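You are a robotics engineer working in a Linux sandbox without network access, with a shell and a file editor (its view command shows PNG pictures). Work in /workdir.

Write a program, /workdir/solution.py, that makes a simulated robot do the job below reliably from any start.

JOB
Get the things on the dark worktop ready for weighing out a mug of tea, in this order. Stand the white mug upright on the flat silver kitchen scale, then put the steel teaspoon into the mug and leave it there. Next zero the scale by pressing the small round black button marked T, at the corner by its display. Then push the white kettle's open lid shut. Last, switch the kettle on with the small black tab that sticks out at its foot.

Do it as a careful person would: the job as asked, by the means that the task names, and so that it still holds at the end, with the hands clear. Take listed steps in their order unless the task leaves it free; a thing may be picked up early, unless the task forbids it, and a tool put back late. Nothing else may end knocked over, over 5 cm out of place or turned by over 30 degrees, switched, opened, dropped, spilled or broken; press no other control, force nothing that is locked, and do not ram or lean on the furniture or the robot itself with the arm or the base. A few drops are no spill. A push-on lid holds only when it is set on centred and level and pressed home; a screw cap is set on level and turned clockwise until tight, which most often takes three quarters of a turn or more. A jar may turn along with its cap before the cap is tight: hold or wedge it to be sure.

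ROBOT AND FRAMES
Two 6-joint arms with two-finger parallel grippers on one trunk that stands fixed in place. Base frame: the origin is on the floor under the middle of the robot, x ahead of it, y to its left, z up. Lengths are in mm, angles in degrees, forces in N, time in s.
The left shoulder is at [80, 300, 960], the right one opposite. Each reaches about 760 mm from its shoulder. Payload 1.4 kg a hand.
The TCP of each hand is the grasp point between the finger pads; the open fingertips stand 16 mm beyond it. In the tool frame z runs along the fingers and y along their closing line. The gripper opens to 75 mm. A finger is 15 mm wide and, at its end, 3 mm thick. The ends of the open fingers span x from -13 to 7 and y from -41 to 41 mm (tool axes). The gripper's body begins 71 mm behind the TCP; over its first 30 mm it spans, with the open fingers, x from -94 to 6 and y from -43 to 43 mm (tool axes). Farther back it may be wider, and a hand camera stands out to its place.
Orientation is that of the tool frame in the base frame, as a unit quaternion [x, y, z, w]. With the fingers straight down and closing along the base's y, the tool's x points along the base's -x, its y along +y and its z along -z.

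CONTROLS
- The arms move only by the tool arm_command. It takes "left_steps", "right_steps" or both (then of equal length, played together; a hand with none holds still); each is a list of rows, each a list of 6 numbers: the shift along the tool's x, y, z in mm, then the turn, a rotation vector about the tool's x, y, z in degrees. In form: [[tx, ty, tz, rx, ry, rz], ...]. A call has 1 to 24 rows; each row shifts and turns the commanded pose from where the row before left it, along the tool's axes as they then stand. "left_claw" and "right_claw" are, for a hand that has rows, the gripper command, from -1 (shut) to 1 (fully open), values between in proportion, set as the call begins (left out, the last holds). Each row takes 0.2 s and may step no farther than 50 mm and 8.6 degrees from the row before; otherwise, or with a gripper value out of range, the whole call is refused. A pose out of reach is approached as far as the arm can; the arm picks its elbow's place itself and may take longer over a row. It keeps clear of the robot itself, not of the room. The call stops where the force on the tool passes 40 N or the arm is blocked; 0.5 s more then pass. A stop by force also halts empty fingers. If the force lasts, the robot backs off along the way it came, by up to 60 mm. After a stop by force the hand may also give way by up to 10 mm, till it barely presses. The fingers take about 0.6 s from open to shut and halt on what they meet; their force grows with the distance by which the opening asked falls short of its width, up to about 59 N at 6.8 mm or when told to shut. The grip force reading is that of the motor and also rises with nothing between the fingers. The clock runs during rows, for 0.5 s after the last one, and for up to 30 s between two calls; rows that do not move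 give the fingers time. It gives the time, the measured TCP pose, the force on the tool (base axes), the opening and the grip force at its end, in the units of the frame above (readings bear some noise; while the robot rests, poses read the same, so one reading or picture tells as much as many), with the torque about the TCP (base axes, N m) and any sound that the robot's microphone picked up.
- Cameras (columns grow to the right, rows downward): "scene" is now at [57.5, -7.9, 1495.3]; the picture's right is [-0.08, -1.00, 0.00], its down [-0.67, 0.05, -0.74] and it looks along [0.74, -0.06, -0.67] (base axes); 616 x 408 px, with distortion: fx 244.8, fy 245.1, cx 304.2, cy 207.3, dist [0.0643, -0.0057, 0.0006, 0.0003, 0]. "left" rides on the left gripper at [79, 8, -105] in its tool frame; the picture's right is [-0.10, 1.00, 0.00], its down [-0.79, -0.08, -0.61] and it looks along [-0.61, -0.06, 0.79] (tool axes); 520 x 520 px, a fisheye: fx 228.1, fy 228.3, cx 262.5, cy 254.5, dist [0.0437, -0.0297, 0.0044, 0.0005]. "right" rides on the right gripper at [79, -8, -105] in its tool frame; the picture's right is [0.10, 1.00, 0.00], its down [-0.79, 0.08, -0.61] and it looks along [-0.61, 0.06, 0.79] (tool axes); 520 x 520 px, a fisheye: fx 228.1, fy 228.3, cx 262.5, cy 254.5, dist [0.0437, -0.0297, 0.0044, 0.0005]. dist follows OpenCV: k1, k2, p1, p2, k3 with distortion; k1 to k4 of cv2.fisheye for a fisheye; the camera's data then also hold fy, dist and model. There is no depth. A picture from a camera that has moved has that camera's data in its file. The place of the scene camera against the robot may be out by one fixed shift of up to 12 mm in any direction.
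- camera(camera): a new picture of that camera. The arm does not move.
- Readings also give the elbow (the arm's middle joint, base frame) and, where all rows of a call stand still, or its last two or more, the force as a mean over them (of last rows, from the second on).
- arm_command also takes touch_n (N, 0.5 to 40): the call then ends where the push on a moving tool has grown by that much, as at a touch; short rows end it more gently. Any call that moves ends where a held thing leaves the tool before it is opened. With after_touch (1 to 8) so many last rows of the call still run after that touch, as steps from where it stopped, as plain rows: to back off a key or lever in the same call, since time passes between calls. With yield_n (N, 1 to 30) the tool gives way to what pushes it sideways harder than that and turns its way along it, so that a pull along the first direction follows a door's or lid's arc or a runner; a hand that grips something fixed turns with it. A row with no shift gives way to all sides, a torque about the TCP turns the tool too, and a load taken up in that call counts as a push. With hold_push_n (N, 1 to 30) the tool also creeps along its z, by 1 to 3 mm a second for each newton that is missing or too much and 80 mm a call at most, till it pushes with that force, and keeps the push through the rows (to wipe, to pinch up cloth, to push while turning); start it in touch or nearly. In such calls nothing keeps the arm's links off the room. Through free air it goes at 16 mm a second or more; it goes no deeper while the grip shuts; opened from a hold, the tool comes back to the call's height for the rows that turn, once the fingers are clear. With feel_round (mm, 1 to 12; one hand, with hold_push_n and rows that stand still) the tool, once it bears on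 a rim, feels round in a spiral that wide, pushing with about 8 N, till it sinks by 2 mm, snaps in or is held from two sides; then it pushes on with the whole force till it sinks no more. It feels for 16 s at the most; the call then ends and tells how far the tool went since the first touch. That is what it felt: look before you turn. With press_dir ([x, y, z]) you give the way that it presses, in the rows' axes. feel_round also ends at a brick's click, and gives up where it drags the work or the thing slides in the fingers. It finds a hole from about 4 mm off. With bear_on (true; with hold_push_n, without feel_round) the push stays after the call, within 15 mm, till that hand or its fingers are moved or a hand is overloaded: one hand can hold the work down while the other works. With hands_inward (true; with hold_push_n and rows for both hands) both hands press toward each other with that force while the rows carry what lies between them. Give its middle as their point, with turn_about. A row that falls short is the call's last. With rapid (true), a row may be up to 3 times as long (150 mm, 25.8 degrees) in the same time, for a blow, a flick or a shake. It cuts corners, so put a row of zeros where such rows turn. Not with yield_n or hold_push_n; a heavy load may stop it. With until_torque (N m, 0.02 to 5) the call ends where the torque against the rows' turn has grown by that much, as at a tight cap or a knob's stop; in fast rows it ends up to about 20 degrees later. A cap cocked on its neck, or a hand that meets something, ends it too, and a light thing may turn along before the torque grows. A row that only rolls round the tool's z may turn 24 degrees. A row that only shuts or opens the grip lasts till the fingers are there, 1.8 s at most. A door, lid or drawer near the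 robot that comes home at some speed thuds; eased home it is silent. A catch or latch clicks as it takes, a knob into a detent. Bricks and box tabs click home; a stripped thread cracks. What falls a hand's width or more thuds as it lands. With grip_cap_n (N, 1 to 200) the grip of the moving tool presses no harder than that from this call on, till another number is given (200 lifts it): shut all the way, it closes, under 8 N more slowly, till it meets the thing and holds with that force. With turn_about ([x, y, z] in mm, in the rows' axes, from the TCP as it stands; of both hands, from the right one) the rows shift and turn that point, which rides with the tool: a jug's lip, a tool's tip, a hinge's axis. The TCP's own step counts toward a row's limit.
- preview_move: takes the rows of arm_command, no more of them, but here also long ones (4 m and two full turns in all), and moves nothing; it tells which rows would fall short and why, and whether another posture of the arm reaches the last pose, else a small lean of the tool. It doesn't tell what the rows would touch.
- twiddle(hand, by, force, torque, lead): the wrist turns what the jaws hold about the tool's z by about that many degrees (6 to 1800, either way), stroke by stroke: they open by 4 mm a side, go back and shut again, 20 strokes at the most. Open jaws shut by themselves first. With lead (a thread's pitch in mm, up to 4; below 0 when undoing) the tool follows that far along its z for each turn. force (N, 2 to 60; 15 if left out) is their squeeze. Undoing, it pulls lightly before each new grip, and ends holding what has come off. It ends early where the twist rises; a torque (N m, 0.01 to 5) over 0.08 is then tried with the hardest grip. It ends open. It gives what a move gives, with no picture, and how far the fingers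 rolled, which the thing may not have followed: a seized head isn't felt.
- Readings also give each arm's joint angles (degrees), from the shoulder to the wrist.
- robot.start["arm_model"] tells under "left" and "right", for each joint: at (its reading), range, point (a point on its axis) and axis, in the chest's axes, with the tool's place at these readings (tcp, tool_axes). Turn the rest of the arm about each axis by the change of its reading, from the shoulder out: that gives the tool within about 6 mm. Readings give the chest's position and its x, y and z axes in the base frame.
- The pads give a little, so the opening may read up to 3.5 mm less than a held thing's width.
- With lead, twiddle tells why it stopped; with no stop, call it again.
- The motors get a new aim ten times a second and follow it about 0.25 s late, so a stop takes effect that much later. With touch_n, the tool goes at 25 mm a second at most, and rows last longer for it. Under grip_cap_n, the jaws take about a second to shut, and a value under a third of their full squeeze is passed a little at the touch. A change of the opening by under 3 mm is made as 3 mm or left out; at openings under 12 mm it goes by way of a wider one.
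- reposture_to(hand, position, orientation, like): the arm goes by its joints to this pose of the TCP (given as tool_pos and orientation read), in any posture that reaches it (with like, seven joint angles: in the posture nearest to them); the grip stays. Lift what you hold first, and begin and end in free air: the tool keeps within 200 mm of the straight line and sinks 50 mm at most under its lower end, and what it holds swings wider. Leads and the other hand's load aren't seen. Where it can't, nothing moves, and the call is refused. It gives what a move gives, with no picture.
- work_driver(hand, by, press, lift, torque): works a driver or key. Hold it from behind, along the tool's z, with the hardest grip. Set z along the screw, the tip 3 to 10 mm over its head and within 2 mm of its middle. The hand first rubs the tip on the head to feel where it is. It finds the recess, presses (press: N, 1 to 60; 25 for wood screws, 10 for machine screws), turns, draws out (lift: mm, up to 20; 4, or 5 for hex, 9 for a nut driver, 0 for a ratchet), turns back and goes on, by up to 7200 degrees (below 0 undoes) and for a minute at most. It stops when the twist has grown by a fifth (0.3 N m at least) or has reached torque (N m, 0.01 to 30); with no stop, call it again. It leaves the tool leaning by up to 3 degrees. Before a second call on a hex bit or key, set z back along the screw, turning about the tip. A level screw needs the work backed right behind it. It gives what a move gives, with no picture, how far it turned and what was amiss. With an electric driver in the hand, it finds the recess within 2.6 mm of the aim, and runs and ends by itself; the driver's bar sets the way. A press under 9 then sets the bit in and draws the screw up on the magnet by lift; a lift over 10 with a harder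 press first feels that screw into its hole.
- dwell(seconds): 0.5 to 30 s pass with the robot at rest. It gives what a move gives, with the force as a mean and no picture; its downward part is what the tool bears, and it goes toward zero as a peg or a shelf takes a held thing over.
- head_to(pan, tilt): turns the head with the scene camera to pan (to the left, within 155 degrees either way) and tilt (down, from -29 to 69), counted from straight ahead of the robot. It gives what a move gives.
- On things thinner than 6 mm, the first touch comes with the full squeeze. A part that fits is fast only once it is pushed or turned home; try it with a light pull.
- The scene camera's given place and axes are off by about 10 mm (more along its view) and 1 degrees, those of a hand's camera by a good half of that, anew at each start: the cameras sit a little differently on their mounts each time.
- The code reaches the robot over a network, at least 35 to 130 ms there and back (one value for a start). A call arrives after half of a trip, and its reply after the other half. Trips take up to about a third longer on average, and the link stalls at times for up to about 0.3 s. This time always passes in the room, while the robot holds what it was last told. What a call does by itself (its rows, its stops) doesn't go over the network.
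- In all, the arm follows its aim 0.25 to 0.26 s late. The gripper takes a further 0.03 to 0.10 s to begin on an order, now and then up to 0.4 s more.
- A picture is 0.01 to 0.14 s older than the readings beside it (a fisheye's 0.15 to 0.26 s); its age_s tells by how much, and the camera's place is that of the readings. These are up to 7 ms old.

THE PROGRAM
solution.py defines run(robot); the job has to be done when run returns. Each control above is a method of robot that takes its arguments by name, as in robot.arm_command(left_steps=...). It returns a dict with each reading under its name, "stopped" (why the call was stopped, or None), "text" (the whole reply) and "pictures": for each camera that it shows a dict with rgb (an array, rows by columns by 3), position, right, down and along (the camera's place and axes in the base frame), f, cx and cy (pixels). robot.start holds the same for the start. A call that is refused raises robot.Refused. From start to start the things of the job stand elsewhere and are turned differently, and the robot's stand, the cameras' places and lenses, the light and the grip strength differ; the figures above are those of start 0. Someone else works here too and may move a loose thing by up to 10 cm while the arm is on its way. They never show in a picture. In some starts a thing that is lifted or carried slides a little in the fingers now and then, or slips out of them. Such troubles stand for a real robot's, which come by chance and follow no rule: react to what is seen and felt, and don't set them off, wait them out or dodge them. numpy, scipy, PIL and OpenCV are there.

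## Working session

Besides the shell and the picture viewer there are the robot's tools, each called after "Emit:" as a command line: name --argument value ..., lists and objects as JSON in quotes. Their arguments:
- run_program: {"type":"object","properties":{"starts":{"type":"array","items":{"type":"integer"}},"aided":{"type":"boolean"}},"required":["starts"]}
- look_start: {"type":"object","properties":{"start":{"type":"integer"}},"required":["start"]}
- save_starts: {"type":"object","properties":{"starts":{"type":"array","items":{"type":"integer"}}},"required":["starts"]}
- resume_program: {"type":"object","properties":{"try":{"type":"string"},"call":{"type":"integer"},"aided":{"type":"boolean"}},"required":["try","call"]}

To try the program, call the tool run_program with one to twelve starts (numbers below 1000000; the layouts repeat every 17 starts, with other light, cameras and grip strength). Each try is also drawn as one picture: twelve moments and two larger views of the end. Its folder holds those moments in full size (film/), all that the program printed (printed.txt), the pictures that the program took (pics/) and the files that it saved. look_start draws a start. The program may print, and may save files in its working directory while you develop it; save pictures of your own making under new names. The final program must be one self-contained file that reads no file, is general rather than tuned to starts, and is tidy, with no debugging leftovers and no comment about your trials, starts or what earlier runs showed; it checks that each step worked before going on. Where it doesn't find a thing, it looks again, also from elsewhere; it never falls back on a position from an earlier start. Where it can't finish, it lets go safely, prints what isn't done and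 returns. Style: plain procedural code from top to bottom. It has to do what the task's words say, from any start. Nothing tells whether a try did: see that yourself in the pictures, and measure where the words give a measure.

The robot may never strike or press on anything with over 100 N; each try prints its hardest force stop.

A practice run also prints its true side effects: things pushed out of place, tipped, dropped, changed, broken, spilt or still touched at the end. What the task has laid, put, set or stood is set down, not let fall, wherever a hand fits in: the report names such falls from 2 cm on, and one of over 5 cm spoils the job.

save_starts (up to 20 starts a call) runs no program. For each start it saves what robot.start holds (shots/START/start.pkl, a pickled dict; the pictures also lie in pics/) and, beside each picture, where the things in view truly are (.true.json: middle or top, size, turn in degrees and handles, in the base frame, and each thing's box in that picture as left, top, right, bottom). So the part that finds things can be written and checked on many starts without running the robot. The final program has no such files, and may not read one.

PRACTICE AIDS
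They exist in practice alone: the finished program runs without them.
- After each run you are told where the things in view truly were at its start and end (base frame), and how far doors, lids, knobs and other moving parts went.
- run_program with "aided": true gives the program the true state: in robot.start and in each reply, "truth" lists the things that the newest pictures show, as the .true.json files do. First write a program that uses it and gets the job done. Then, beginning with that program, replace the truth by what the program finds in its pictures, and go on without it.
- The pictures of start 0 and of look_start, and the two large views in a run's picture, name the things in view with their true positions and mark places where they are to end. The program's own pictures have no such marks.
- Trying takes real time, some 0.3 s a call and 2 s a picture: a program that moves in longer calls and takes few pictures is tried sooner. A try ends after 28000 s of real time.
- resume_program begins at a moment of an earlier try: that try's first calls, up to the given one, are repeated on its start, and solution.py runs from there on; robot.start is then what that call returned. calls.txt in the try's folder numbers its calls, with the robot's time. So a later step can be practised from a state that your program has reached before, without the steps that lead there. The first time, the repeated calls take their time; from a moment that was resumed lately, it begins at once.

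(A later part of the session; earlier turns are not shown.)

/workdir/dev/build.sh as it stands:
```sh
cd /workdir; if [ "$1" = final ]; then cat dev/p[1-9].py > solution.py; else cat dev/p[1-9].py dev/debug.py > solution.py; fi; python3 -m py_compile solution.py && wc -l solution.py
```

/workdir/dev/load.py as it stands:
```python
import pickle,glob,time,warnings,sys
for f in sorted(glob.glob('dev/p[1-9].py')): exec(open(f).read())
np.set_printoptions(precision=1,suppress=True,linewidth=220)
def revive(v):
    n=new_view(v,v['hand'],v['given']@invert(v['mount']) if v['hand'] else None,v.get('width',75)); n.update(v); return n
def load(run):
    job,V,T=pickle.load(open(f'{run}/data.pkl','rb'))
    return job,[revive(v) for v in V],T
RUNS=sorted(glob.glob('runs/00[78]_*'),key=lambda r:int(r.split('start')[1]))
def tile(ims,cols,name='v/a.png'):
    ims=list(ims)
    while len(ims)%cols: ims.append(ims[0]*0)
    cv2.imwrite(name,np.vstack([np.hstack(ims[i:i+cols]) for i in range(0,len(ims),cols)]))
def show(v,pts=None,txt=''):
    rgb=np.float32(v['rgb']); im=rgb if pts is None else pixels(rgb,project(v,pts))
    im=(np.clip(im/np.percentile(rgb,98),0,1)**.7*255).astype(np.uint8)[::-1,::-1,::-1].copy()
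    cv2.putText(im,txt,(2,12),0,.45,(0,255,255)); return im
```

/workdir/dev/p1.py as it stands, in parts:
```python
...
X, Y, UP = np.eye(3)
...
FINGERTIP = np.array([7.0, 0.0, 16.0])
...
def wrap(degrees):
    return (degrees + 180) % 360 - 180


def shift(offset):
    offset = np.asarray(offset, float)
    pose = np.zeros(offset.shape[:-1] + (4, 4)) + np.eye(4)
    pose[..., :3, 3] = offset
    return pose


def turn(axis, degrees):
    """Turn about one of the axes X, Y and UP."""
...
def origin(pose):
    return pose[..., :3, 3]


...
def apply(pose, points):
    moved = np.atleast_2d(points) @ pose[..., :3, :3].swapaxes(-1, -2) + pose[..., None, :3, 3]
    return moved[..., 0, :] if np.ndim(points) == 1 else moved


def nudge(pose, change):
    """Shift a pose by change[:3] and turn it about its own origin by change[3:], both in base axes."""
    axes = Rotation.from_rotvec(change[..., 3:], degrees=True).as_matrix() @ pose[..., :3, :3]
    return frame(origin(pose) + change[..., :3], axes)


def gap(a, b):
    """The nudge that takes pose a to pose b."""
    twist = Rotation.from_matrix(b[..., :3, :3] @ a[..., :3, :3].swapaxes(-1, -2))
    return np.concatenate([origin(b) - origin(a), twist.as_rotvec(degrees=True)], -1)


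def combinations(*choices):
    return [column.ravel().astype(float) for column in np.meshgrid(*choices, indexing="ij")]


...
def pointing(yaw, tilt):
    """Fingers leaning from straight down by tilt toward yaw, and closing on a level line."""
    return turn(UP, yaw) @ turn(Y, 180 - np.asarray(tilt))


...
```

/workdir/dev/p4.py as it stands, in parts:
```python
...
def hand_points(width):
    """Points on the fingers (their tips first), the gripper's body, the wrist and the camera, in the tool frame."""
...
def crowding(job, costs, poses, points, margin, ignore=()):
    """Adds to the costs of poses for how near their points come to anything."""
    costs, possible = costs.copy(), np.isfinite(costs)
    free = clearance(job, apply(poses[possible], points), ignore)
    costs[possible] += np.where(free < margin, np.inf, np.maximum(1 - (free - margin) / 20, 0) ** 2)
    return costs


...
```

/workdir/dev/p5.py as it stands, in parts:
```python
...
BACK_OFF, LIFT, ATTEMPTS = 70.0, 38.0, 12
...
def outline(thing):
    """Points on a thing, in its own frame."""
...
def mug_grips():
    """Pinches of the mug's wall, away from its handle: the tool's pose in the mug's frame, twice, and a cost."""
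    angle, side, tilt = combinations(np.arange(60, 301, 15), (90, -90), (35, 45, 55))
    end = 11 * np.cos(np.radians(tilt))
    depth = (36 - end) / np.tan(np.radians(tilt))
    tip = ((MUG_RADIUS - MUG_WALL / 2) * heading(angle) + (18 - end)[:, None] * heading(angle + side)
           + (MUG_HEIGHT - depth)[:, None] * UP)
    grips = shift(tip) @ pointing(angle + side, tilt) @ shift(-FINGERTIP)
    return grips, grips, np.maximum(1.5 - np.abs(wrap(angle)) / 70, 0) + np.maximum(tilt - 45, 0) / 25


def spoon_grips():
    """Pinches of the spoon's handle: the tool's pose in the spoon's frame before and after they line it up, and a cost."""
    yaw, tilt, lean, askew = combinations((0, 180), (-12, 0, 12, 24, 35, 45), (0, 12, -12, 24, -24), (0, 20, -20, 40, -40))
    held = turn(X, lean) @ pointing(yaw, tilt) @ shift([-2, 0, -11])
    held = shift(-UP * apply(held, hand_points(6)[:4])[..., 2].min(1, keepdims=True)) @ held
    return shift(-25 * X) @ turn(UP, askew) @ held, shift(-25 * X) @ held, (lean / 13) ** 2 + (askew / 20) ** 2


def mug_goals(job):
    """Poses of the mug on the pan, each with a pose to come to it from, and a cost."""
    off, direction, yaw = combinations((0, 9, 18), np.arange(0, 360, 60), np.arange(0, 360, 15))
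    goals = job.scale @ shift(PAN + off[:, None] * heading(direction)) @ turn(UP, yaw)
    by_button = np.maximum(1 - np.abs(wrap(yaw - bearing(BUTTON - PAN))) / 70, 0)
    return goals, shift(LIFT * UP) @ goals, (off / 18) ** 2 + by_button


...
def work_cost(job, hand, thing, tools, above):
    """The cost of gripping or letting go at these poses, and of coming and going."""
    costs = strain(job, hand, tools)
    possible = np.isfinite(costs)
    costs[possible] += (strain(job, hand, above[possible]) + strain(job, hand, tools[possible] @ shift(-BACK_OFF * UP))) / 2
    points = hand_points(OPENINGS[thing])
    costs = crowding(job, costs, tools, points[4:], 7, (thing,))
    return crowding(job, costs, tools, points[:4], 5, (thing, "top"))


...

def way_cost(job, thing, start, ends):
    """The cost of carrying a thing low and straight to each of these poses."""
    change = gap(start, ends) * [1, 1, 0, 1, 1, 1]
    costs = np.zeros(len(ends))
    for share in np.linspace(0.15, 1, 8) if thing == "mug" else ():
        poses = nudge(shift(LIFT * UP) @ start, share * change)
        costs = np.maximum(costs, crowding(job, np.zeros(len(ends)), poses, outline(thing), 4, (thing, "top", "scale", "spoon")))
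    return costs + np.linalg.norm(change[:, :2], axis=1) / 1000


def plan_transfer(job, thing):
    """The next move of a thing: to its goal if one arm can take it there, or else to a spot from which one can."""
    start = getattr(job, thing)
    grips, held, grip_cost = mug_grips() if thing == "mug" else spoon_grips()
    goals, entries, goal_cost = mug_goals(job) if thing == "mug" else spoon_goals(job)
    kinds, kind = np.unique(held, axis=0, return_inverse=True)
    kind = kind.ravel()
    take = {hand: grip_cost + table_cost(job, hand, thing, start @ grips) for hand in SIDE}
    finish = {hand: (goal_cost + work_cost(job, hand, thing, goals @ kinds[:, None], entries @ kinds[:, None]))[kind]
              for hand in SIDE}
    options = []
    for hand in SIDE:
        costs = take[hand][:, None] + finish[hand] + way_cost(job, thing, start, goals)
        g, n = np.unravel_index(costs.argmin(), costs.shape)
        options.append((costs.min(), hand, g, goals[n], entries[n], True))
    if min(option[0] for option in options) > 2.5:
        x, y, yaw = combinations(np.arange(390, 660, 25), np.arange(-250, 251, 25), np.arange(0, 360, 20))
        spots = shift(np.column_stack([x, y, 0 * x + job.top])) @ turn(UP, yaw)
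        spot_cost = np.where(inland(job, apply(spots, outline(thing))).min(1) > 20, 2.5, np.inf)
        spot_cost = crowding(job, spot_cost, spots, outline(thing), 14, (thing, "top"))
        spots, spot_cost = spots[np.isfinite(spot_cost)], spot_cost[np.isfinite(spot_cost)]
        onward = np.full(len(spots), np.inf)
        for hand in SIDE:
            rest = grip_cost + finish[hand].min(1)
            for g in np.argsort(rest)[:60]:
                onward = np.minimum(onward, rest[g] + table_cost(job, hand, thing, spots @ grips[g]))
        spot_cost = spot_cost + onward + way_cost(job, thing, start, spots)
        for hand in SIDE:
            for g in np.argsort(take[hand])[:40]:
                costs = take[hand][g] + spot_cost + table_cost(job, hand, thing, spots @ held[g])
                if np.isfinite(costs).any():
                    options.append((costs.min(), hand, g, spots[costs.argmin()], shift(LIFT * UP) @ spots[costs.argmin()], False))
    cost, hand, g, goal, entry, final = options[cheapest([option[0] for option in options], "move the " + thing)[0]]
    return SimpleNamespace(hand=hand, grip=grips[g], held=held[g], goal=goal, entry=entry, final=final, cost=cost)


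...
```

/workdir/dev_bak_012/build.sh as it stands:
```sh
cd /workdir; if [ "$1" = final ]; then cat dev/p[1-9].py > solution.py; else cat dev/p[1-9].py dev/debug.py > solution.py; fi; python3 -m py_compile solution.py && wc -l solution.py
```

```bash
cd /workdir && cp -r dev dev_bak_023 && python3 - <<'EOF'
import re
p=open('dev/p5.py').read()
p=p.replace('''(90, -90), (35, 45, 55))''','''(90, -90), (35, 45, 55, 63))''')
p=p.replace('''    return grips, grips, np.maximum(1.5 - np.abs(wrap(angle)) / 70, 0) + np.maximum(tilt - 45, 0) / 25
''','''    return grips, grips, np.maximum(1.5 - np.abs(wrap(angle)) / 70, 0) + np.interp(tilt, (45, 55, 63), (0, 0.4, 4))
''')
old=p[p.index('def spoon_grips'):p.index('def mug_goals')]
new='''def spoon_grips():
    """Pinches of the spoon's handle: the tool's pose in the spoon's frame before and after they line it up, and a cost."""
    along, aside, yaw, tilt, lean, askew = combinations((-25, 0), (0, 8, -8), (0, 180), (-12, 0, 12, 24, 35, 45),
                                                        (0, 12, -12, 24, -24), (0, 20, -20, 40, -40))
    held = turn(X, lean) @ pointing(yaw, tilt) @ shift([-2, 0, -11])
    held = shift(-UP * apply(held, hand_points(6)[:4])[..., 2].min(1, keepdims=True)) @ held
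    pinch = shift(along[:, None] * X)
    costs = (lean / 13) ** 2 + (askew / 20) ** 2 + np.abs(aside) / 4 + (along + 25) / 20
    return pinch @ turn(UP, askew) @ shift(aside[:, None] * Y) @ held, pinch @ held, costs


'''
p=p.replace(old,new)
p=p.replace("np.arange(-250, 251, 25)","np.arange(-450, 251, 25)")
open('dev/p5.py','w').write(p)
EOF
cat >> dev/t4.py <<'EOF'
    t=time.time()
    try:
        p=plan_transfer(job,thing); print('    PLAN',p.hand,p.final,'%.1f'%p.cost,origin(p.goal).round(),'grip',origin(p.grip@shift(FINGERTIP)).round(),'%.1fs'%(time.time()-t))
    except Stuck as e: print('    STUCK')
EOF
python3 dev/t4.py | sed 's/np.float64//g'
```

```text
023_start68 mug 637 14 -129 kettle [777. -87.] -89 scale [647. 221.]
    left reach 6 4 best body/tips [((42.0), (49.0), (61.0)), ((52.0), (59.0), (61.0))] take 4.0
    right reach 6 3 best body/tips [((49.0), (56.0), (61.0)), ((52.0), (59.0), (61.0))] take 4.224044543209674
    PLAN left True 4.2 [648. 203. 929.] grip [-39.  -7.  79.] 0.9s
023_start71 mug 636 19 -82 kettle [ 760. -104.] -90 scale [634. 210.]
    left reach 9 5 best body/tips [((39.0), (46.0), (61.0)), ((45.0), (52.0), (61.0))] take 4.0
    right reach 4 2 best body/tips [((38.0), (45.0), (61.0)), ((38.0), (45.0), (61.0))] take 4.1657029786053315
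    PLAN left True 4.2 [634. 192. 924.] grip [-26.  30.  79.] 1.0s
023_start77 mug 637 -426 -125 kettle [ 721. -254.] -89 scale [596.  60.]
    left reach 0 0 best body/tips [] take inf
    right reach 18 11 best body/tips [((31.0), (51.0), (36.0)), ((39.0), (59.0), (44.0))] take 0.4
    PLAN right False 4.8 [ 615. -400.  908.] grip [-29. -26.  74.] 1.2s
023_start77 mug 602 -403 -116 kettle [ 721. -254.] -89 scale [596.  60.]
    left reach 0 0 best body/tips [] take inf
    right reach 29 21 best body/tips [((46.0), (77.0), (51.0)), ((52.0), (59.0), (71.0))] take 0.0
    PLAN right False 4.4 [ 590. -400.  908.] grip [-33. -19.  67.] 1.1s
023_start78 mug 594 -373 -29 kettle [ 704. -260.] -91 scale [582.  54.]
    left reach 0 0 best body/tips [] take inf
    right reach 52 39 best body/tips [((45.0), (52.0), (57.0)), ((45.0), (52.0), (59.0))] take 0.0
    PLAN right False 3.5 [ 515. -450.  907.] grip [  0. -38.  67.] 1.1s
023_start78 mug 618 -384 -58 kettle [ 704. -260.] -91 scale [582.  54.]
    left reach 0 0 best body/tips [] take inf
    right reach 32 26 best body/tips [((29.0), (36.0), (54.0)), ((35.0), (42.0), (49.0))] take 0.4
    PLAN right False 3.8 [ 540. -450.  907.] grip [-37.  12.  74.] 1.1s
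023_start68 spoon 635 -162 -111 kettle [777. -87.] -89 scale [647. 221.]
    left reach 0 0 best body/tips [] take inf
    right reach 122 68 best body/tips [((18.0), (25.0), (25.0)), ((18.0), (25.0), (26.0))] take 2.814994327279169
    PLAN right False 8.2 [515.  25. 911.] grip [-0.  1.  1.] 1.1s
023_start72 spoon 666 17 110 kettle [ 765. -110.] -91 scale [645. 202.]
    left reach 2 0 best body/tips [] take inf
    right reach 0 0 best body/tips [] take inf
    STUCK
023_start72 spoon 541 246 94 kettle [ 765. -110.] -91 scale [645. 202.]
    left reach 582 438 best body/tips [((3.0), (24.0), (8.0)), ((3.0), (24.0), (8.0))] take 3.909232013094921
    right reach 0 0 best body/tips [] take inf
    PLAN left True 5.0 [ 653.  180. 1020.] grip [-21.   7.   1.] 0.9s
023_start72 spoon 540 249 98 kettle [ 765. -110.] -91 scale [645. 202.]
    left reach 585 440 best body/tips [((4.0), (22.0), (9.0)), ((4.0), (24.0), (9.0))] take 4.89071003065682
    right reach 0 0 best body/tips [] take inf
    PLAN left False 9.2 [515. 250. 913.] grip [-5.  7.  1.] 0.9s
023_start74 spoon 647 75 -7 kettle [ 766. -111.] -92 scale [645. 204.]
    left reach 118 77 best body/tips [((3.0), (15.0), (8.0)), ((5.0), (15.0), (10.0))] take 4.859619529098794
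    right reach 0 0 best body/tips [] take inf
    PLAN left False 9.8 [515.  75. 910.] grip [-28.  -8.   0.] 0.9s
```

```bash
cd /workdir && python3 - <<'EOF'
p=open('dev/p5.py').read()
old=p[p.index('def way_cost'):p.index('def plan_transfer')]
new='''def way_cost(job, thing, starts, ends):
    """The cost of carrying a thing low and straight between these poses."""
    change = gap(starts, ends) * [1, 1, 0, 1, 1, 1]
    costs = np.zeros(len(change))
    for share in np.linspace(0.15, 1, 8) if thing == "mug" else ():
        poses = nudge(shift(LIFT * UP) @ starts, share * change)
        costs = np.maximum(costs, crowding(job, np.zeros(len(change)), poses, outline(thing), 4, (thing, "top", "scale", "spoon")))
    return costs + np.linalg.norm(change[:, :2], axis=1) / 1000


'''
p=p.replace(old,new)
p=p.replace('''        spot_cost = spot_cost + onward + way_cost(job, thing, start, spots)
''','''        onward += way_cost(job, thing, spots, shift(origin(goals[0]) - origin(spots)) @ spots)
        spot_cost = spot_cost + onward + way_cost(job, thing, start, spots)
''')
open('dev/p5.py','w').write(p)
EOF
python3 dev/t4.py | grep -v reach | sed 's/np.float64//g'
(python3 dev/mc.py spoon 10 1 > v/mc_spoon.txt 2>&1 &) ; timeout 540 python3 dev/mc.py mug 10 1 > v/mc_mug.txt 2>&1; cat v/mc_mug.txt v/mc_spoon.txt
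```

```text
023_start68 mug 637 14 -129 kettle [777. -87.] -89 scale [647. 221.]
    PLAN left True 4.2 [648. 203. 929.] grip [-39.  -7.  79.] 0.8s
023_start71 mug 636 19 -82 kettle [ 760. -104.] -90 scale [634. 210.]
    PLAN left True 4.2 [634. 192. 924.] grip [-26.  30.  79.] 0.7s
023_start77 mug 637 -426 -125 kettle [ 721. -254.] -89 scale [596.  60.]
    PLAN right False 5.3 [ 540. -350.  908.] grip [-29. -26.  74.] 0.8s
023_start77 mug 602 -403 -116 kettle [ 721. -254.] -89 scale [596.  60.]
    PLAN right False 4.8 [ 540. -350.  908.] grip [-33. -19.  67.] 0.7s
023_start78 mug 594 -373 -29 kettle [ 704. -260.] -91 scale [582.  54.]
    PLAN right False 4.0 [ 490. -450.  907.] grip [  0. -38.  67.] 1.2s
023_start78 mug 618 -384 -58 kettle [ 704. -260.] -91 scale [582.  54.]
    PLAN right False 4.3 [ 490. -425.  907.] grip [-33.  21.  74.] 1.2s
023_start68 spoon 635 -162 -111 kettle [777. -87.] -89 scale [647. 221.]
    PLAN right False 8.4 [515.  25. 911.] grip [-0.  1.  1.] 0.8s
023_start72 spoon 666 17 110 kettle [ 765. -110.] -91 scale [645. 202.]
    STUCK
023_start72 spoon 541 246 94 kettle [ 765. -110.] -91 scale [645. 202.]
    PLAN left True 5.0 [ 653.  180. 1020.] grip [-21.   7.   1.] 0.7s
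023_start72 spoon 540 249 98 kettle [ 765. -110.] -91 scale [645. 202.]
    PLAN left False 9.3 [515. 250. 913.] grip [-5.  7.  1.] 0.7s
023_start74 spoon 647 75 -7 kettle [ 766. -111.] -92 scale [645. 204.]
    PLAN left False 10.0 [515.  75. 910.] grip [-28.  -8.   0.] 0.8s
0 023_start68 [ 648. -352.] yaw 141 cost 4.0 4h 4h 4h 4h 4h 4h 4h 5h 9h 4h 1 7h 1 1 1 1 4 1 1 1
1 023_start69 [ 510. -404.] yaw 45 cost 3.4 3h 3h 3h 3h 3h 3h 3h 3h 3h 3h 1 1 4h 4h 1 3h 4h 4h 1 4h
2 023_start70 [ 516. -383.] yaw 24 cost 3.9 4h 4h 4h 4h 4h 4h 4h 4h 4h 4h 1 1 4h 1 1 4h 4h 4h 4h 1
3 023_start71 [ 562. -296.] yaw -144 cost 3.5 4h 4h 4h 4h 4h 3h 4h 4h 4h 4h 1 1 1 5 1 1 1 1 1 1
4 023_start72 [ 538. -190.] yaw -6 cost 3.3 3h 3h 3h 3h 3h 3h 3h 3h 3h 3h 1 1 3h 1 1 1 3h 3h 1 3h
5 023_start73 [ 522. -230.] yaw 63 cost 3.9 4h 4h 4h 4h 5h 4h 4h 4h 4h 4h 4h 4h 4h 4h 4h 4h 4h 4h 4h 4h
6 023_start74 [ 550. -168.] yaw -48 cost 3.3 1 3h 3h 3h 3h 3h 3h 3h 3h 3h 3h 3h 3h 1 3h 3h 3h 3h 3h 3h
7 023_start75 [ 574. -190.] yaw 66 cost 3.5 4h 3h 4h 3h 3h 4h 4h 4h 4h 2 3h 1 3h 3h 1 1 1 3h 4h 3h
8 023_start76 [ 489. -461.] yaw 60 cost 2.1 2 3 2 4h 2 2 2 5h 3 2
9 023_start77 [ 549. -473.] yaw -135 cost 2.6 5h 2 5h 5h 3 5h 5h 5h 5h 2
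10 023_start78 [ 522. -360.] yaw -33 cost 1.3 1 1 1 1 1 4h 4h 1 1 3
11 013_start62 [ 499. -478.] yaw -3 cost 2.3 3 2 3 3 3 3 4h 2 2 4h
12 013_start63 [ 558. -242.] yaw 87 cost 3.8 4h 4h 4h 4h 4h 4h 4h 4h 4h 4h 4h 4h 4h 4h 4h 4h 4h 4h 4h 4h
13 023_start64 [ 550. -330.] yaw -81 cost 2.3 2 2 5h 2 2 2 2 2 2 5h
14 013_start65 [ 540. -298.] yaw -21 cost 3.7 4h 4h 4h 4h 4h 4h 4h 4h 4h 4h 1 1 4h 4 4h 4 1 1 4h 1
15 013_start66 [ 482. -398.] yaw -78 cost 2.2 2 3 4h 4h 3 2 2 3 3 2
16 012_start67 [ 510. -532.] yaw 0 cost 2.0 2 1 1 4h 3 1 1 2 4h 2
0 of 270 [3.4 3.8 4.  4.8]
0 023_start68 [ 615. -115.] yaw -132 cost 6.5 6h 6h 7h 7h 6h 7h 11h 6h 6h 6h 4 5h 4 5h 6h 5h 6h 5h 5 7h
1 023_start69 [ 559. -207.] yaw -50 cost 2.1 2 1 2 2 3 3 4 2 3 4
2 023_start70 [ 571. -223.] yaw 98 cost 2.9 3 5 2 2 3 4 2 2 2 2
3 023_start71 [566. -95.] yaw -173 cost 4.3 4h 4h 4h 4h 4h 4h 6h 5h 5h 4h 3 6h 9h 4h 5h 5h 6h 3 5 5h
4 023_start72 [645. -50.] yaw 88 cost 10.4 6 12h 12h 6h 5 6h 6h 7h 7h 8h 2 2 2 4 1 5 2 3 2 5
5 023_start73 [567. -32.] yaw -20 cost 5.1 5h 5h 5h 5 5 5 11h 6h 7h 5h 5 6h 6h 7h 4 2 5h 4 6h 5
6 023_start74 [587.   5.] yaw -19 cost 5.1 5h 5 5h 6h 7h 6h 8h 5 7h 5h 6h 2 5 5h 1 2 3 6h 6h 5
  STUCK 7 neither arm can move the spoon [681. -50.] yaw 77 free 7 in scale frame [-36. 250.] kettle d 114
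  STUCK 7 neither arm can move the spoon [665. -10.] yaw 96 free 13 in scale frame [-18. 211.] kettle d 152
  STUCK 7 neither arm can move the spoon [550. 189.] yaw 95 free 4 in scale frame [101.  14.] kettle d 379
7 023_start75 [603.   3.] yaw 101 cost 8.4 12h 10h 10h 12h 5h 10h 5h 8h 5 3 2 2 2 2 2 4 1
8 023_start76 [ 492. -211.] yaw -47 cost 1.9 2 3h 3 3 2 2 3 1 1 3
9 023_start77 [ 478. -234.] yaw 67 cost 1.9 2 3 2 3 3 2 2 4 3 4h
10 023_start78 [ 523. -118.] yaw -18 cost 3.0 3h 1 3h 3 3h 10h 3h 3 3h 2
11 013_start62 [ 508. -249.] yaw -71 cost 1.6 1 2 4 2 2 2 2 2 3 2
12 013_start63 [515.  30.] yaw -79 cost 2.5 6 3 5 5h 4 5h 6h 6h 5 5
13 023_start64 [452. -92.] yaw 74 cost 2.1 1 2 9h 2 2 2 4h 4h 5 4h
14 013_start65 [488. -46.] yaw 98 cost 3.6 6 7h 4 6 4 8 5 5 5 3
15 013_start66 [ 496. -265.] yaw 78 cost 1.6 2 2 1 2 3 2 2 6 3 2
16 012_start67 [ 556. -107.] yaw 171 cost 5.1 5h 4h 2 4 3 4h 3 3 7h 6h 2 2 1 2 2 2 2 2 2 3
3 of 240 [4.3 5.5 6.7 9.8]
```

```bash
cd /workdir && sed -i 's/(-25, 0), (0, 8, -8)/(-25, 0), (0, 9, -9)/; s/points\[:4\], 5, (thing, "top")/points[:4], 4, (thing, "top")/' dev/p5.py && python3 dev/t4.py | grep -v reach | grep -A1 spoon && sh dev/build.sh
```

```text
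023_start68 spoon 635 -162 -111 kettle [777. -87.] -89 scale [647. 221.]
    PLAN right False 8.3 [515.  25. 911.] grip [-0.  1.  1.] 0.8s
023_start72 spoon 666 17 110 kettle [ 765. -110.] -91 scale [645. 202.]
    STUCK
023_start72 spoon 541 246 94 kettle [ 765. -110.] -91 scale [645. 202.]
    PLAN left True 5.1 [ 653.  180. 1020.] grip [-21.   8.   1.] 1.0s
023_start72 spoon 540 249 98 kettle [ 765. -110.] -91 scale [645. 202.]
    PLAN left True 5.1 [ 653.  180. 1020.] grip [-21.   8.   1.] 0.7s
023_start74 spoon 647 75 -7 kettle [ 766. -111.] -92 scale [645. 204.]
    PLAN left False 9.2 [515.  75. 910.] grip [-25.  -9.   0.] 0.8s
1395 solution.py
```

Emit:
run_program --starts '[72,79,80,81,82,83,84,89]'

```text
start 72: the program ran to its end; ended at 240 s after 118 calls; force stops 0; side effects: none; picture: runs/024_start72/film.png
truly, at the start (base frame, mm): mug middle [554.0, -186.0, 957.0], turned -5.0 degrees; kitchen scale pan top [637.0, 192.0, 928.0], turned 180.0 degrees; teaspoon middle [640.0, -45.0, 917.0], turned 90.0 degrees; kitchen scale tare button middle [582.0, 296.0, 929.0], slid to -0.0 (shut 0.0, open 2.0); kettle lid middle [763.0, -155.0, 1182.0], turned to 82.0 degrees (shut 0.0, open 82.0); kettle switch middle [665.0, -157.0, 948.0], turned to 0.0 degrees (shut 0.0, open 14.0); kitchen scale middle [637.0, 210.0, 919.0], turned 180.0 degrees; kitchen timer middle [750.0, -330.0, 927.0], turned -90.0 degrees; dial middle [750.0, -330.0, 958.0], turned to 0.0 degrees (shut 0.0, open 355.0); top sink counter drawer middle [719.0, -89.0, 787.0], slid to 0.0 (shut 0.0, open 475.0); kettle base middle [762.0, -102.0, 921.0], turned -90.0 degrees; kettle middle [762.0, -133.0, 1024.0], turned -90.0 degrees
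truly, at the end (base frame, mm): mug middle [662.0, 179.0, 975.0], turned -28.0 degrees; kitchen scale pan top [637.0, 192.0, 928.0], turned 180.0 degrees; teaspoon middle [665.0, 5.0, 917.0], turned 87.0 degrees; tea mug top [646.0, 188.0, 935.0], turned -28.0 degrees; kitchen scale tare button middle [582.0, 296.0, 929.0], slid to -0.0 (shut 0.0, open 2.0); kettle lid middle [763.0, -155.0, 1182.0], turned to 82.0 degrees (shut 0.0, open 82.0); kettle switch middle [665.0, -157.0, 948.0], turned to 0.0 degrees (shut 0.0, open 14.0)
truly, parts that move: kitchen scale tare button slides from 0 (shut) to 2 (open) mm: -0 at the start, -0 to -0 on the way, -0 at the end; kettle lid turns from 0 (shut) to 82 (open) degrees: 82 at the start, 82 to 82 on the way, 82 at the end; kettle switch turns from 0 (shut) to 14 (open) degrees: 0 at the start, 0 to 0 on the way, 0 at the end; dial turns from 0 (shut) to 355 (open) degrees: 0 at the start, 0 to 0 on the way, 0 at the end; top sink counter drawer slides from 0 (shut) to 475 (open) mm: 0 at the start, 0 to 0 on the way, 0 at the end; second sink counter drawer slides from 0 (shut) to 475 (open) mm: 0 at the start, 0 to 0 on the way, 0 at the end
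Stopped: neither arm can move the spoon. Not done: put the spoon into the mug, zero the scale, shut the kettle's lid, switch the kettle on.

start 79: the program ran to its end; ended at 365 s after 173 calls; force stops 0; side effects: none; picture: runs/024_start79/film.png
truly, at the start (base frame, mm): mug middle [506.0, -484.0, 957.0], turned -6.0 degrees; kitchen scale pan top [587.0, 42.0, 928.0], turned 180.0 degrees; teaspoon middle [499.0, -253.0, 917.0], turned -72.0 degrees; kitchen scale tare button middle [532.0, 146.0, 929.0], slid to -0.0 (shut 0.0, open 2.0); kettle lid middle [713.0, -305.0, 1182.0], turned to 82.0 degrees (shut 0.0, open 82.0); kettle switch middle [615.0, -307.0, 948.0], turned to 0.0 degrees (shut 0.0, open 14.0); kitchen scale middle [587.0, 60.0, 919.0], turned 180.0 degrees
truly, at the end (base frame, mm): mug middle [594.0, 50.0, 975.0], turned 50.0 degrees; kitchen scale pan top [587.0, 42.0, 928.0], turned 180.0 degrees; teaspoon middle [602.0, 50.0, 1000.0], turned -155.0 degrees; tea mug top [583.0, 37.0, 935.0], turned 50.0 degrees; kitchen scale tare button middle [532.0, 146.0, 929.0], slid to -0.0 (shut 0.0, open 2.0); kettle lid middle [713.0, -255.0, 1125.0], turned to -0.0 degrees (shut 0.0, open 82.0); kettle switch middle [617.0, -307.0, 939.0], turned to 14.0 degrees (shut 0.0, open 14.0); dial middle [700.0, -480.0, 958.0], turned to 0.0 degrees (shut 0.0, open 355.0); kitchen timer middle [700.0, -480.0, 927.0], turned -90.0 degrees
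truly, parts that move: kitchen scale tare button slides from 0 (shut) to 2 (open) mm: -0 at the start, -0 to 2 on the way, -0 at the end; kettle lid turns from 0 (shut) to 82 (open) degrees: 82 at the start, -0 to 82 on the way, -0 at the end; kettle switch turns from 0 (shut) to 14 (open) degrees: 0 at the start, 0 to 14 on the way, 14 at the end; dial turns from 0 (shut) to 355 (open) degrees: 0 at the start, 0 to 0 on the way, 0 at the end; top sink counter drawer slides from 0 (shut) to 475 (open) mm: 0 at the start, 0 to 0 on the way, 0 at the end; second sink counter drawer slides from 0 (shut) to 475 (open) mm: 0 at the start, 0 to 0 on the way, 0 at the end

start 80: the program ran to its end; ended at 412 s after 200 calls; force stops 0; side effects: none; picture: runs/024_start80/film.png
truly, at the start (base frame, mm): mug middle [553.0, -219.0, 957.0], turned 89.0 degrees; kitchen scale pan top [637.0, 192.0, 928.0], turned 180.0 degrees; teaspoon middle [507.0, 35.0, 917.0], turned -79.0 degrees; kitchen scale tare button middle [582.0, 296.0, 929.0], slid to -0.0 (shut 0.0, open 2.0); kettle lid middle [763.0, -155.0, 1182.0], turned to 82.0 degrees (shut 0.0, open 82.0); kettle switch middle [665.0, -157.0, 948.0], turned to 0.0 degrees (shut 0.0, open 14.0); kitchen scale middle [637.0, 210.0, 919.0], turned 180.0 degrees; kitchen timer middle [750.0, -330.0, 927.0], turned -90.0 degrees; dial middle [750.0, -330.0, 958.0], turned to 0.0 degrees (shut 0.0, open 355.0); top sink counter drawer middle [719.0, -89.0, 787.0], slid to 0.0 (shut 0.0, open 475.0); kettle base middle [762.0, -102.0, 921.0], turned -90.0 degrees; kettle middle [762.0, -133.0, 1024.0], turned -90.0 degrees
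truly, at the end (base frame, mm): mug middle [649.0, 199.0, 975.0], turned 45.0 degrees; kitchen scale pan top [638.0, 192.0, 928.0], turned 180.0 degrees; teaspoon middle [654.0, 182.0, 997.0], turned -166.0 degrees; tea mug top [636.0, 186.0, 935.0], turned 45.0 degrees; kitchen scale tare button middle [583.0, 296.0, 929.0], slid to -0.0 (shut 0.0, open 2.0); kettle lid middle [763.0, -105.0, 1125.0], turned to -0.0 degrees (shut 0.0, open 82.0); kettle switch middle [667.0, -157.0, 939.0], turned to 14.0 degrees (shut 0.0, open 14.0)
truly, parts that move: kitchen scale tare button slides from 0 (shut) to 2 (open) mm: -0 at the start, -0 to 2 on the way, -0 at the end; kettle lid turns from 0 (shut) to 82 (open) degrees: 82 at the start, -0 to 82 on the way, -0 at the end; kettle switch turns from 0 (shut) to 14 (open) degrees: 0 at the start, 0 to 14 on the way, 14 at the end; dial turns from 0 (shut) to 355 (open) degrees: 0 at the start, 0 to 0 on the way, 0 at the end; top sink counter drawer slides from 0 (shut) to 475 (open) mm: 0 at the start, 0 to 0 on the way, 0 at the end; second sink counter drawer slides from 0 (shut) to 475 (open) mm: 0 at the start, 0 to 0 on the way, 0 at the end

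start 81: the program ran to its end; ended at 365 s after 172 calls; force stops 0; side effects: none; picture: runs/024_start81/film.png
truly, at the start (base frame, mm): mug middle [546.0, -355.0, 957.0], turned -84.0 degrees; kitchen scale pan top [587.0, 42.0, 928.0], turned 180.0 degrees; teaspoon middle [451.0, -99.0, 917.0], turned 72.0 degrees; kitchen scale tare button middle [532.0, 146.0, 929.0], slid to -0.0 (shut 0.0, open 2.0); kettle lid middle [713.0, -305.0, 1182.0], turned to 82.0 degrees (shut 0.0, open 82.0); kettle switch middle [615.0, -307.0, 948.0], turned to 0.0 degrees (shut 0.0, open 14.0); kitchen scale middle [587.0, 60.0, 919.0], turned 180.0 degrees; top sink counter drawer middle [669.0, -239.0, 787.0], slid to 0.0 (shut 0.0, open 475.0); kettle base middle [712.0, -252.0, 921.0], turned -90.0 degrees; kettle middle [712.0, -283.0, 1024.0], turned -90.0 degrees; kitchen timer middle [700.0, -480.0, 927.0], turned -90.0 degrees; dial middle [700.0, -480.0, 958.0], turned to 0.0 degrees (shut 0.0, open 355.0); second sink counter drawer middle [669.0, -239.0, 641.0], slid to 0.0 (shut 0.0, open 475.0)
truly, at the end (base frame, mm): mug middle [589.0, 53.0, 975.0], turned 2.0 degrees; teaspoon middle [583.0, 38.0, 995.0], turned 120.0 degrees; tea mug top [571.0, 52.0, 935.0], turned 2.0 degrees; kitchen scale tare button middle [533.0, 146.0, 929.0], slid to -0.0 (shut 0.0, open 2.0); kettle lid middle [713.0, -255.0, 1125.0], turned to -0.0 degrees (shut 0.0, open 82.0); kettle switch middle [617.0, -307.0, 939.0], turned to 14.0 degrees (shut 0.0, open 14.0); dial middle [700.0, -480.0, 958.0], turned to 0.0 degrees (shut 0.0, open 355.0); kitchen timer middle [700.0, -480.0, 927.0], turned -90.0 degrees
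truly, parts that move: kitchen scale tare button slides from 0 (shut) to 2 (open) mm: -0 at the start, -0 to 2 on the way, -0 at the end; kettle lid turns from 0 (shut) to 82 (open) degrees: 82 at the start, -0 to 82 on the way, -0 at the end; kettle switch turns from 0 (shut) to 14 (open) degrees: 0 at the start, 0 to 14 on the way, 14 at the end; top sink counter drawer slides from 0 (shut) to 475 (open) mm: 0 at the start, 0 to 0 on the way, 0 at the end; dial turns from 0 (shut) to 355 (open) degrees: 0 at the start, 0 to 0 on the way, 0 at the end; second sink counter drawer slides from 0 (shut) to 475 (open) mm: 0 at the start, 0 to 0 on the way, 0 at the end

start 82: the program ran to its end; ended at 409 s after 201 calls; force stops 0; side effects: none; picture: runs/024_start82/film.png
truly, at the start (base frame, mm): mug middle [565.0, -306.0, 957.0], turned -19.0 degrees; kitchen scale pan top [637.0, 192.0, 928.0], turned 180.0 degrees; teaspoon middle [495.0, -48.0, 917.0], turned 97.0 degrees; tea mug top [548.0, -300.0, 917.0], turned -19.0 degrees; kitchen scale tare button middle [582.0, 296.0, 929.0], slid to -0.0 (shut 0.0, open 2.0); kettle lid middle [763.0, -155.0, 1182.0], turned to 82.0 degrees (shut 0.0, open 82.0); kettle switch middle [665.0, -157.0, 948.0], turned to 0.0 degrees (shut 0.0, open 14.0); kitchen scale middle [637.0, 210.0, 919.0], turned 180.0 degrees
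truly, at the end (base frame, mm): mug middle [653.0, 186.0, 975.0], turned -1.0 degrees; kitchen scale pan top [638.0, 192.0, 928.0], turned 180.0 degrees; teaspoon middle [613.0, 192.0, 999.0], turned -24.0 degrees; tea mug top [635.0, 187.0, 935.0], turned -1.0 degrees; kitchen scale tare button middle [583.0, 296.0, 929.0], slid to -0.0 (shut 0.0, open 2.0); kettle lid middle [763.0, -105.0, 1125.0], turned to -0.0 degrees (shut 0.0, open 82.0); kettle switch middle [667.0, -157.0, 939.0], turned to 14.0 degrees (shut 0.0, open 14.0); kitchen scale middle [638.0, 210.0, 919.0], turned 180.0 degrees
truly, parts that move: kitchen scale tare button slides from 0 (shut) to 2 (open) mm: -0 at the start, -0 to 2 on the way, -0 at the end; kettle lid turns from 0 (shut) to 82 (open) degrees: 82 at the start, -0 to 82 on the way, -0 at the end; kettle switch turns from 0 (shut) to 14 (open) degrees: 0 at the start, 0 to 14 on the way, 14 at the end; top sink counter drawer slides from 0 (shut) to 475 (open) mm: 0 at the start, 0 to 0 on the way, 0 at the end; dial turns from 0 (shut) to 355 (open) degrees: 0 at the start, 0 to 0 on the way, 0 at the end; second sink counter drawer slides from 0 (shut) to 475 (open) mm: 0 at the start, 0 to 0 on the way, 0 at the end

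start 83: the program ran to its end; ended at 371 s after 175 calls; force stops 0; side effects: none; picture: runs/024_start83/film.png
truly, at the start (base frame, mm): mug middle [485.0, -418.0, 957.0], turned -80.0 degrees; kitchen scale pan top [587.0, 42.0, 928.0], turned 180.0 degrees; teaspoon middle [494.0, -265.0, 917.0], turned 79.0 degrees; tea mug top [482.0, -400.0, 917.0], turned -80.0 degrees; kitchen scale tare button middle [532.0, 146.0, 929.0], slid to -0.0 (shut 0.0, open 2.0); kettle lid middle [713.0, -305.0, 1182.0], turned to 82.0 degrees (shut 0.0, open 82.0); kettle switch middle [615.0, -307.0, 948.0], turned to 0.0 degrees (shut 0.0, open 14.0); kitchen scale middle [587.0, 60.0, 919.0], turned 180.0 degrees
truly, at the end (base frame, mm): mug middle [598.0, 48.0, 975.0], turned 31.0 degrees; kitchen scale pan top [588.0, 42.0, 928.0], turned 180.0 degrees; teaspoon middle [602.0, 53.0, 1000.0], turned -138.0 degrees; tea mug top [583.0, 39.0, 935.0], turned 31.0 degrees; kitchen scale tare button middle [533.0, 146.0, 929.0], slid to -0.0 (shut 0.0, open 2.0); kettle lid middle [713.0, -255.0, 1125.0], turned to -0.0 degrees (shut 0.0, open 82.0); kettle switch middle [617.0, -307.0, 939.0], turned to 14.0 degrees (shut 0.0, open 14.0); dial middle [700.0, -480.0, 958.0], turned to 0.0 degrees (shut 0.0, open 355.0); kitchen timer middle [700.0, -480.0, 927.0], turned -90.0 degrees
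truly, parts that move: kitchen scale tare button slides from 0 (shut) to 2 (open) mm: -0 at the start, -0 to 2 on the way, -0 at the end; kettle lid turns from 0 (shut) to 82 (open) degrees: 82 at the start, -0 to 82 on the way, -0 at the end; kettle switch turns from 0 (shut) to 14 (open) degrees: 0 at the start, 0 to 14 on the way, 14 at the end; dial turns from 0 (shut) to 355 (open) degrees: 0 at the start, 0 to 0 on the way, 0 at the end; top sink counter drawer slides from 0 (shut) to 475 (open) mm: 0 at the start, 0 to 0 on the way, 0 at the end; second sink counter drawer slides from 0 (shut) to 475 (open) mm: 0 at the start, 0 to 0 on the way, 0 at the end

start 84: the program ran to its end; ended at 446 s after 210 calls; force stops 0; side effects: none; picture: runs/024_start84/film.png
truly, at the start (base frame, mm): mug middle [548.0, -516.0, 957.0], turned 5.0 degrees; kitchen scale pan top [587.0, 42.0, 928.0], turned 180.0 degrees; teaspoon middle [558.0, -89.0, 917.0], turned 173.0 degrees; kitchen scale tare button middle [532.0, 146.0, 929.0], slid to -0.0 (shut 0.0, open 2.0); kettle lid middle [713.0, -305.0, 1182.0], turned to 82.0 degrees (shut 0.0, open 82.0); kettle switch middle [615.0, -307.0, 948.0], turned to 0.0 degrees (shut 0.0, open 14.0); kitchen scale middle [587.0, 60.0, 919.0], turned 180.0 degrees
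truly, at the end (base frame, mm): mug middle [581.0, 54.0, 975.0], turned 27.0 degrees; kitchen scale pan top [588.0, 42.0, 928.0], turned 180.0 degrees; teaspoon middle [587.0, 56.0, 1000.0], turned -148.0 degrees; tea mug top [565.0, 46.0, 935.0], turned 27.0 degrees; kitchen scale tare button middle [533.0, 146.0, 929.0], slid to -0.0 (shut 0.0, open 2.0); kettle lid middle [713.0, -255.0, 1125.0], turned to -0.0 degrees (shut 0.0, open 82.0); kettle switch middle [616.0, -307.0, 939.0], turned to 14.0 degrees (shut 0.0, open 14.0); dial middle [700.0, -480.0, 958.0], turned to 0.0 degrees (shut 0.0, open 355.0); kitchen timer middle [700.0, -480.0, 927.0], turned -90.0 degrees; kettle middle [712.0, -283.0, 1024.0], turned -90.0 degrees
truly, parts that move: kitchen scale tare button slides from 0 (shut) to 2 (open) mm: -0 at the start, -0 to 2 on the way, -0 at the end; kettle lid turns from 0 (shut) to 82 (open) degrees: 82 at the start, -0 to 82 on the way, -0 at the end; kettle switch turns from 0 (shut) to 14 (open) degrees: 0 at the start, 0 to 14 on the way, 14 at the end; dial turns from 0 (shut) to 355 (open) degrees: 0 at the start, 0 to 0 on the way, 0 at the end; top sink counter drawer slides from 0 (shut) to 475 (open) mm: 0 at the start, 0 to 0 on the way, 0 at the end; second sink counter drawer slides from 0 (shut) to 475 (open) mm: 0 at the start, 0 to 0 on the way, 0 at the end

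start 89: the program ran to its end; ended at 369 s after 186 calls; force stops 0; side effects: teaspoon on the floor; teaspoon was dropped, not set down; picture: runs/024_start89/film.png
truly, at the start (base frame, mm): mug middle [554.0, -186.0, 957.0], turned -5.0 degrees; kitchen scale pan top [637.0, 192.0, 928.0], turned 180.0 degrees; teaspoon middle [640.0, -45.0, 917.0], turned 90.0 degrees; kitchen scale tare button middle [582.0, 296.0, 929.0], slid to -0.0 (shut 0.0, open 2.0); kettle lid middle [763.0, -155.0, 1182.0], turned to 82.0 degrees (shut 0.0, open 82.0); kettle switch middle [665.0, -157.0, 948.0], turned to 0.0 degrees (shut 0.0, open 14.0); kitchen scale middle [637.0, 210.0, 919.0], turned 180.0 degrees; kitchen timer middle [750.0, -330.0, 927.0], turned -90.0 degrees; dial middle [750.0, -330.0, 958.0], turned to 0.0 degrees (shut 0.0, open 355.0); top sink counter drawer middle [719.0, -89.0, 787.0], slid to 0.0 (shut 0.0, open 475.0); kettle base middle [762.0, -102.0, 921.0], turned -90.0 degrees; kettle middle [762.0, -133.0, 1024.0], turned -90.0 degrees
truly, at the end (base frame, mm): mug middle [664.0, 182.0, 975.0], turned -13.0 degrees; kitchen scale pan top [638.0, 192.0, 928.0], turned 180.0 degrees; teaspoon middle [467.0, 212.0, 7.0], turned 145.0 degrees; tea mug top [647.0, 186.0, 935.0], turned -13.0 degrees; kitchen scale tare button middle [583.0, 296.0, 929.0], slid to -0.0 (shut 0.0, open 2.0); kettle lid middle [763.0, -155.0, 1182.0], turned to 82.0 degrees (shut 0.0, open 82.0); kettle switch middle [665.0, -157.0, 948.0], turned to 0.0 degrees (shut 0.0, open 14.0)
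truly, parts that move: kitchen scale tare button slides from 0 (shut) to 2 (open) mm: -0 at the start, -0 to -0 on the way, -0 at the end; kettle lid turns from 0 (shut) to 82 (open) degrees: 82 at the start, 82 to 82 on the way, 82 at the end; kettle switch turns from 0 (shut) to 14 (open) degrees: 0 at the start, 0 to 0 on the way, 0 at the end; dial turns from 0 (shut) to 355 (open) degrees: 0 at the start, 0 to 0 on the way, 0 at the end; top sink counter drawer slides from 0 (shut) to 475 (open) mm: 0 at the start, 0 to 0 on the way, 0 at the end; second sink counter drawer slides from 0 (shut) to 475 (open) mm: 0 at the start, 0 to 0 on the way, 0 at the end
Stopped: the spoon was not found. Not done: put the spoon into the mug, zero the scale, shut the kettle's lid, switch the kettle on.
```

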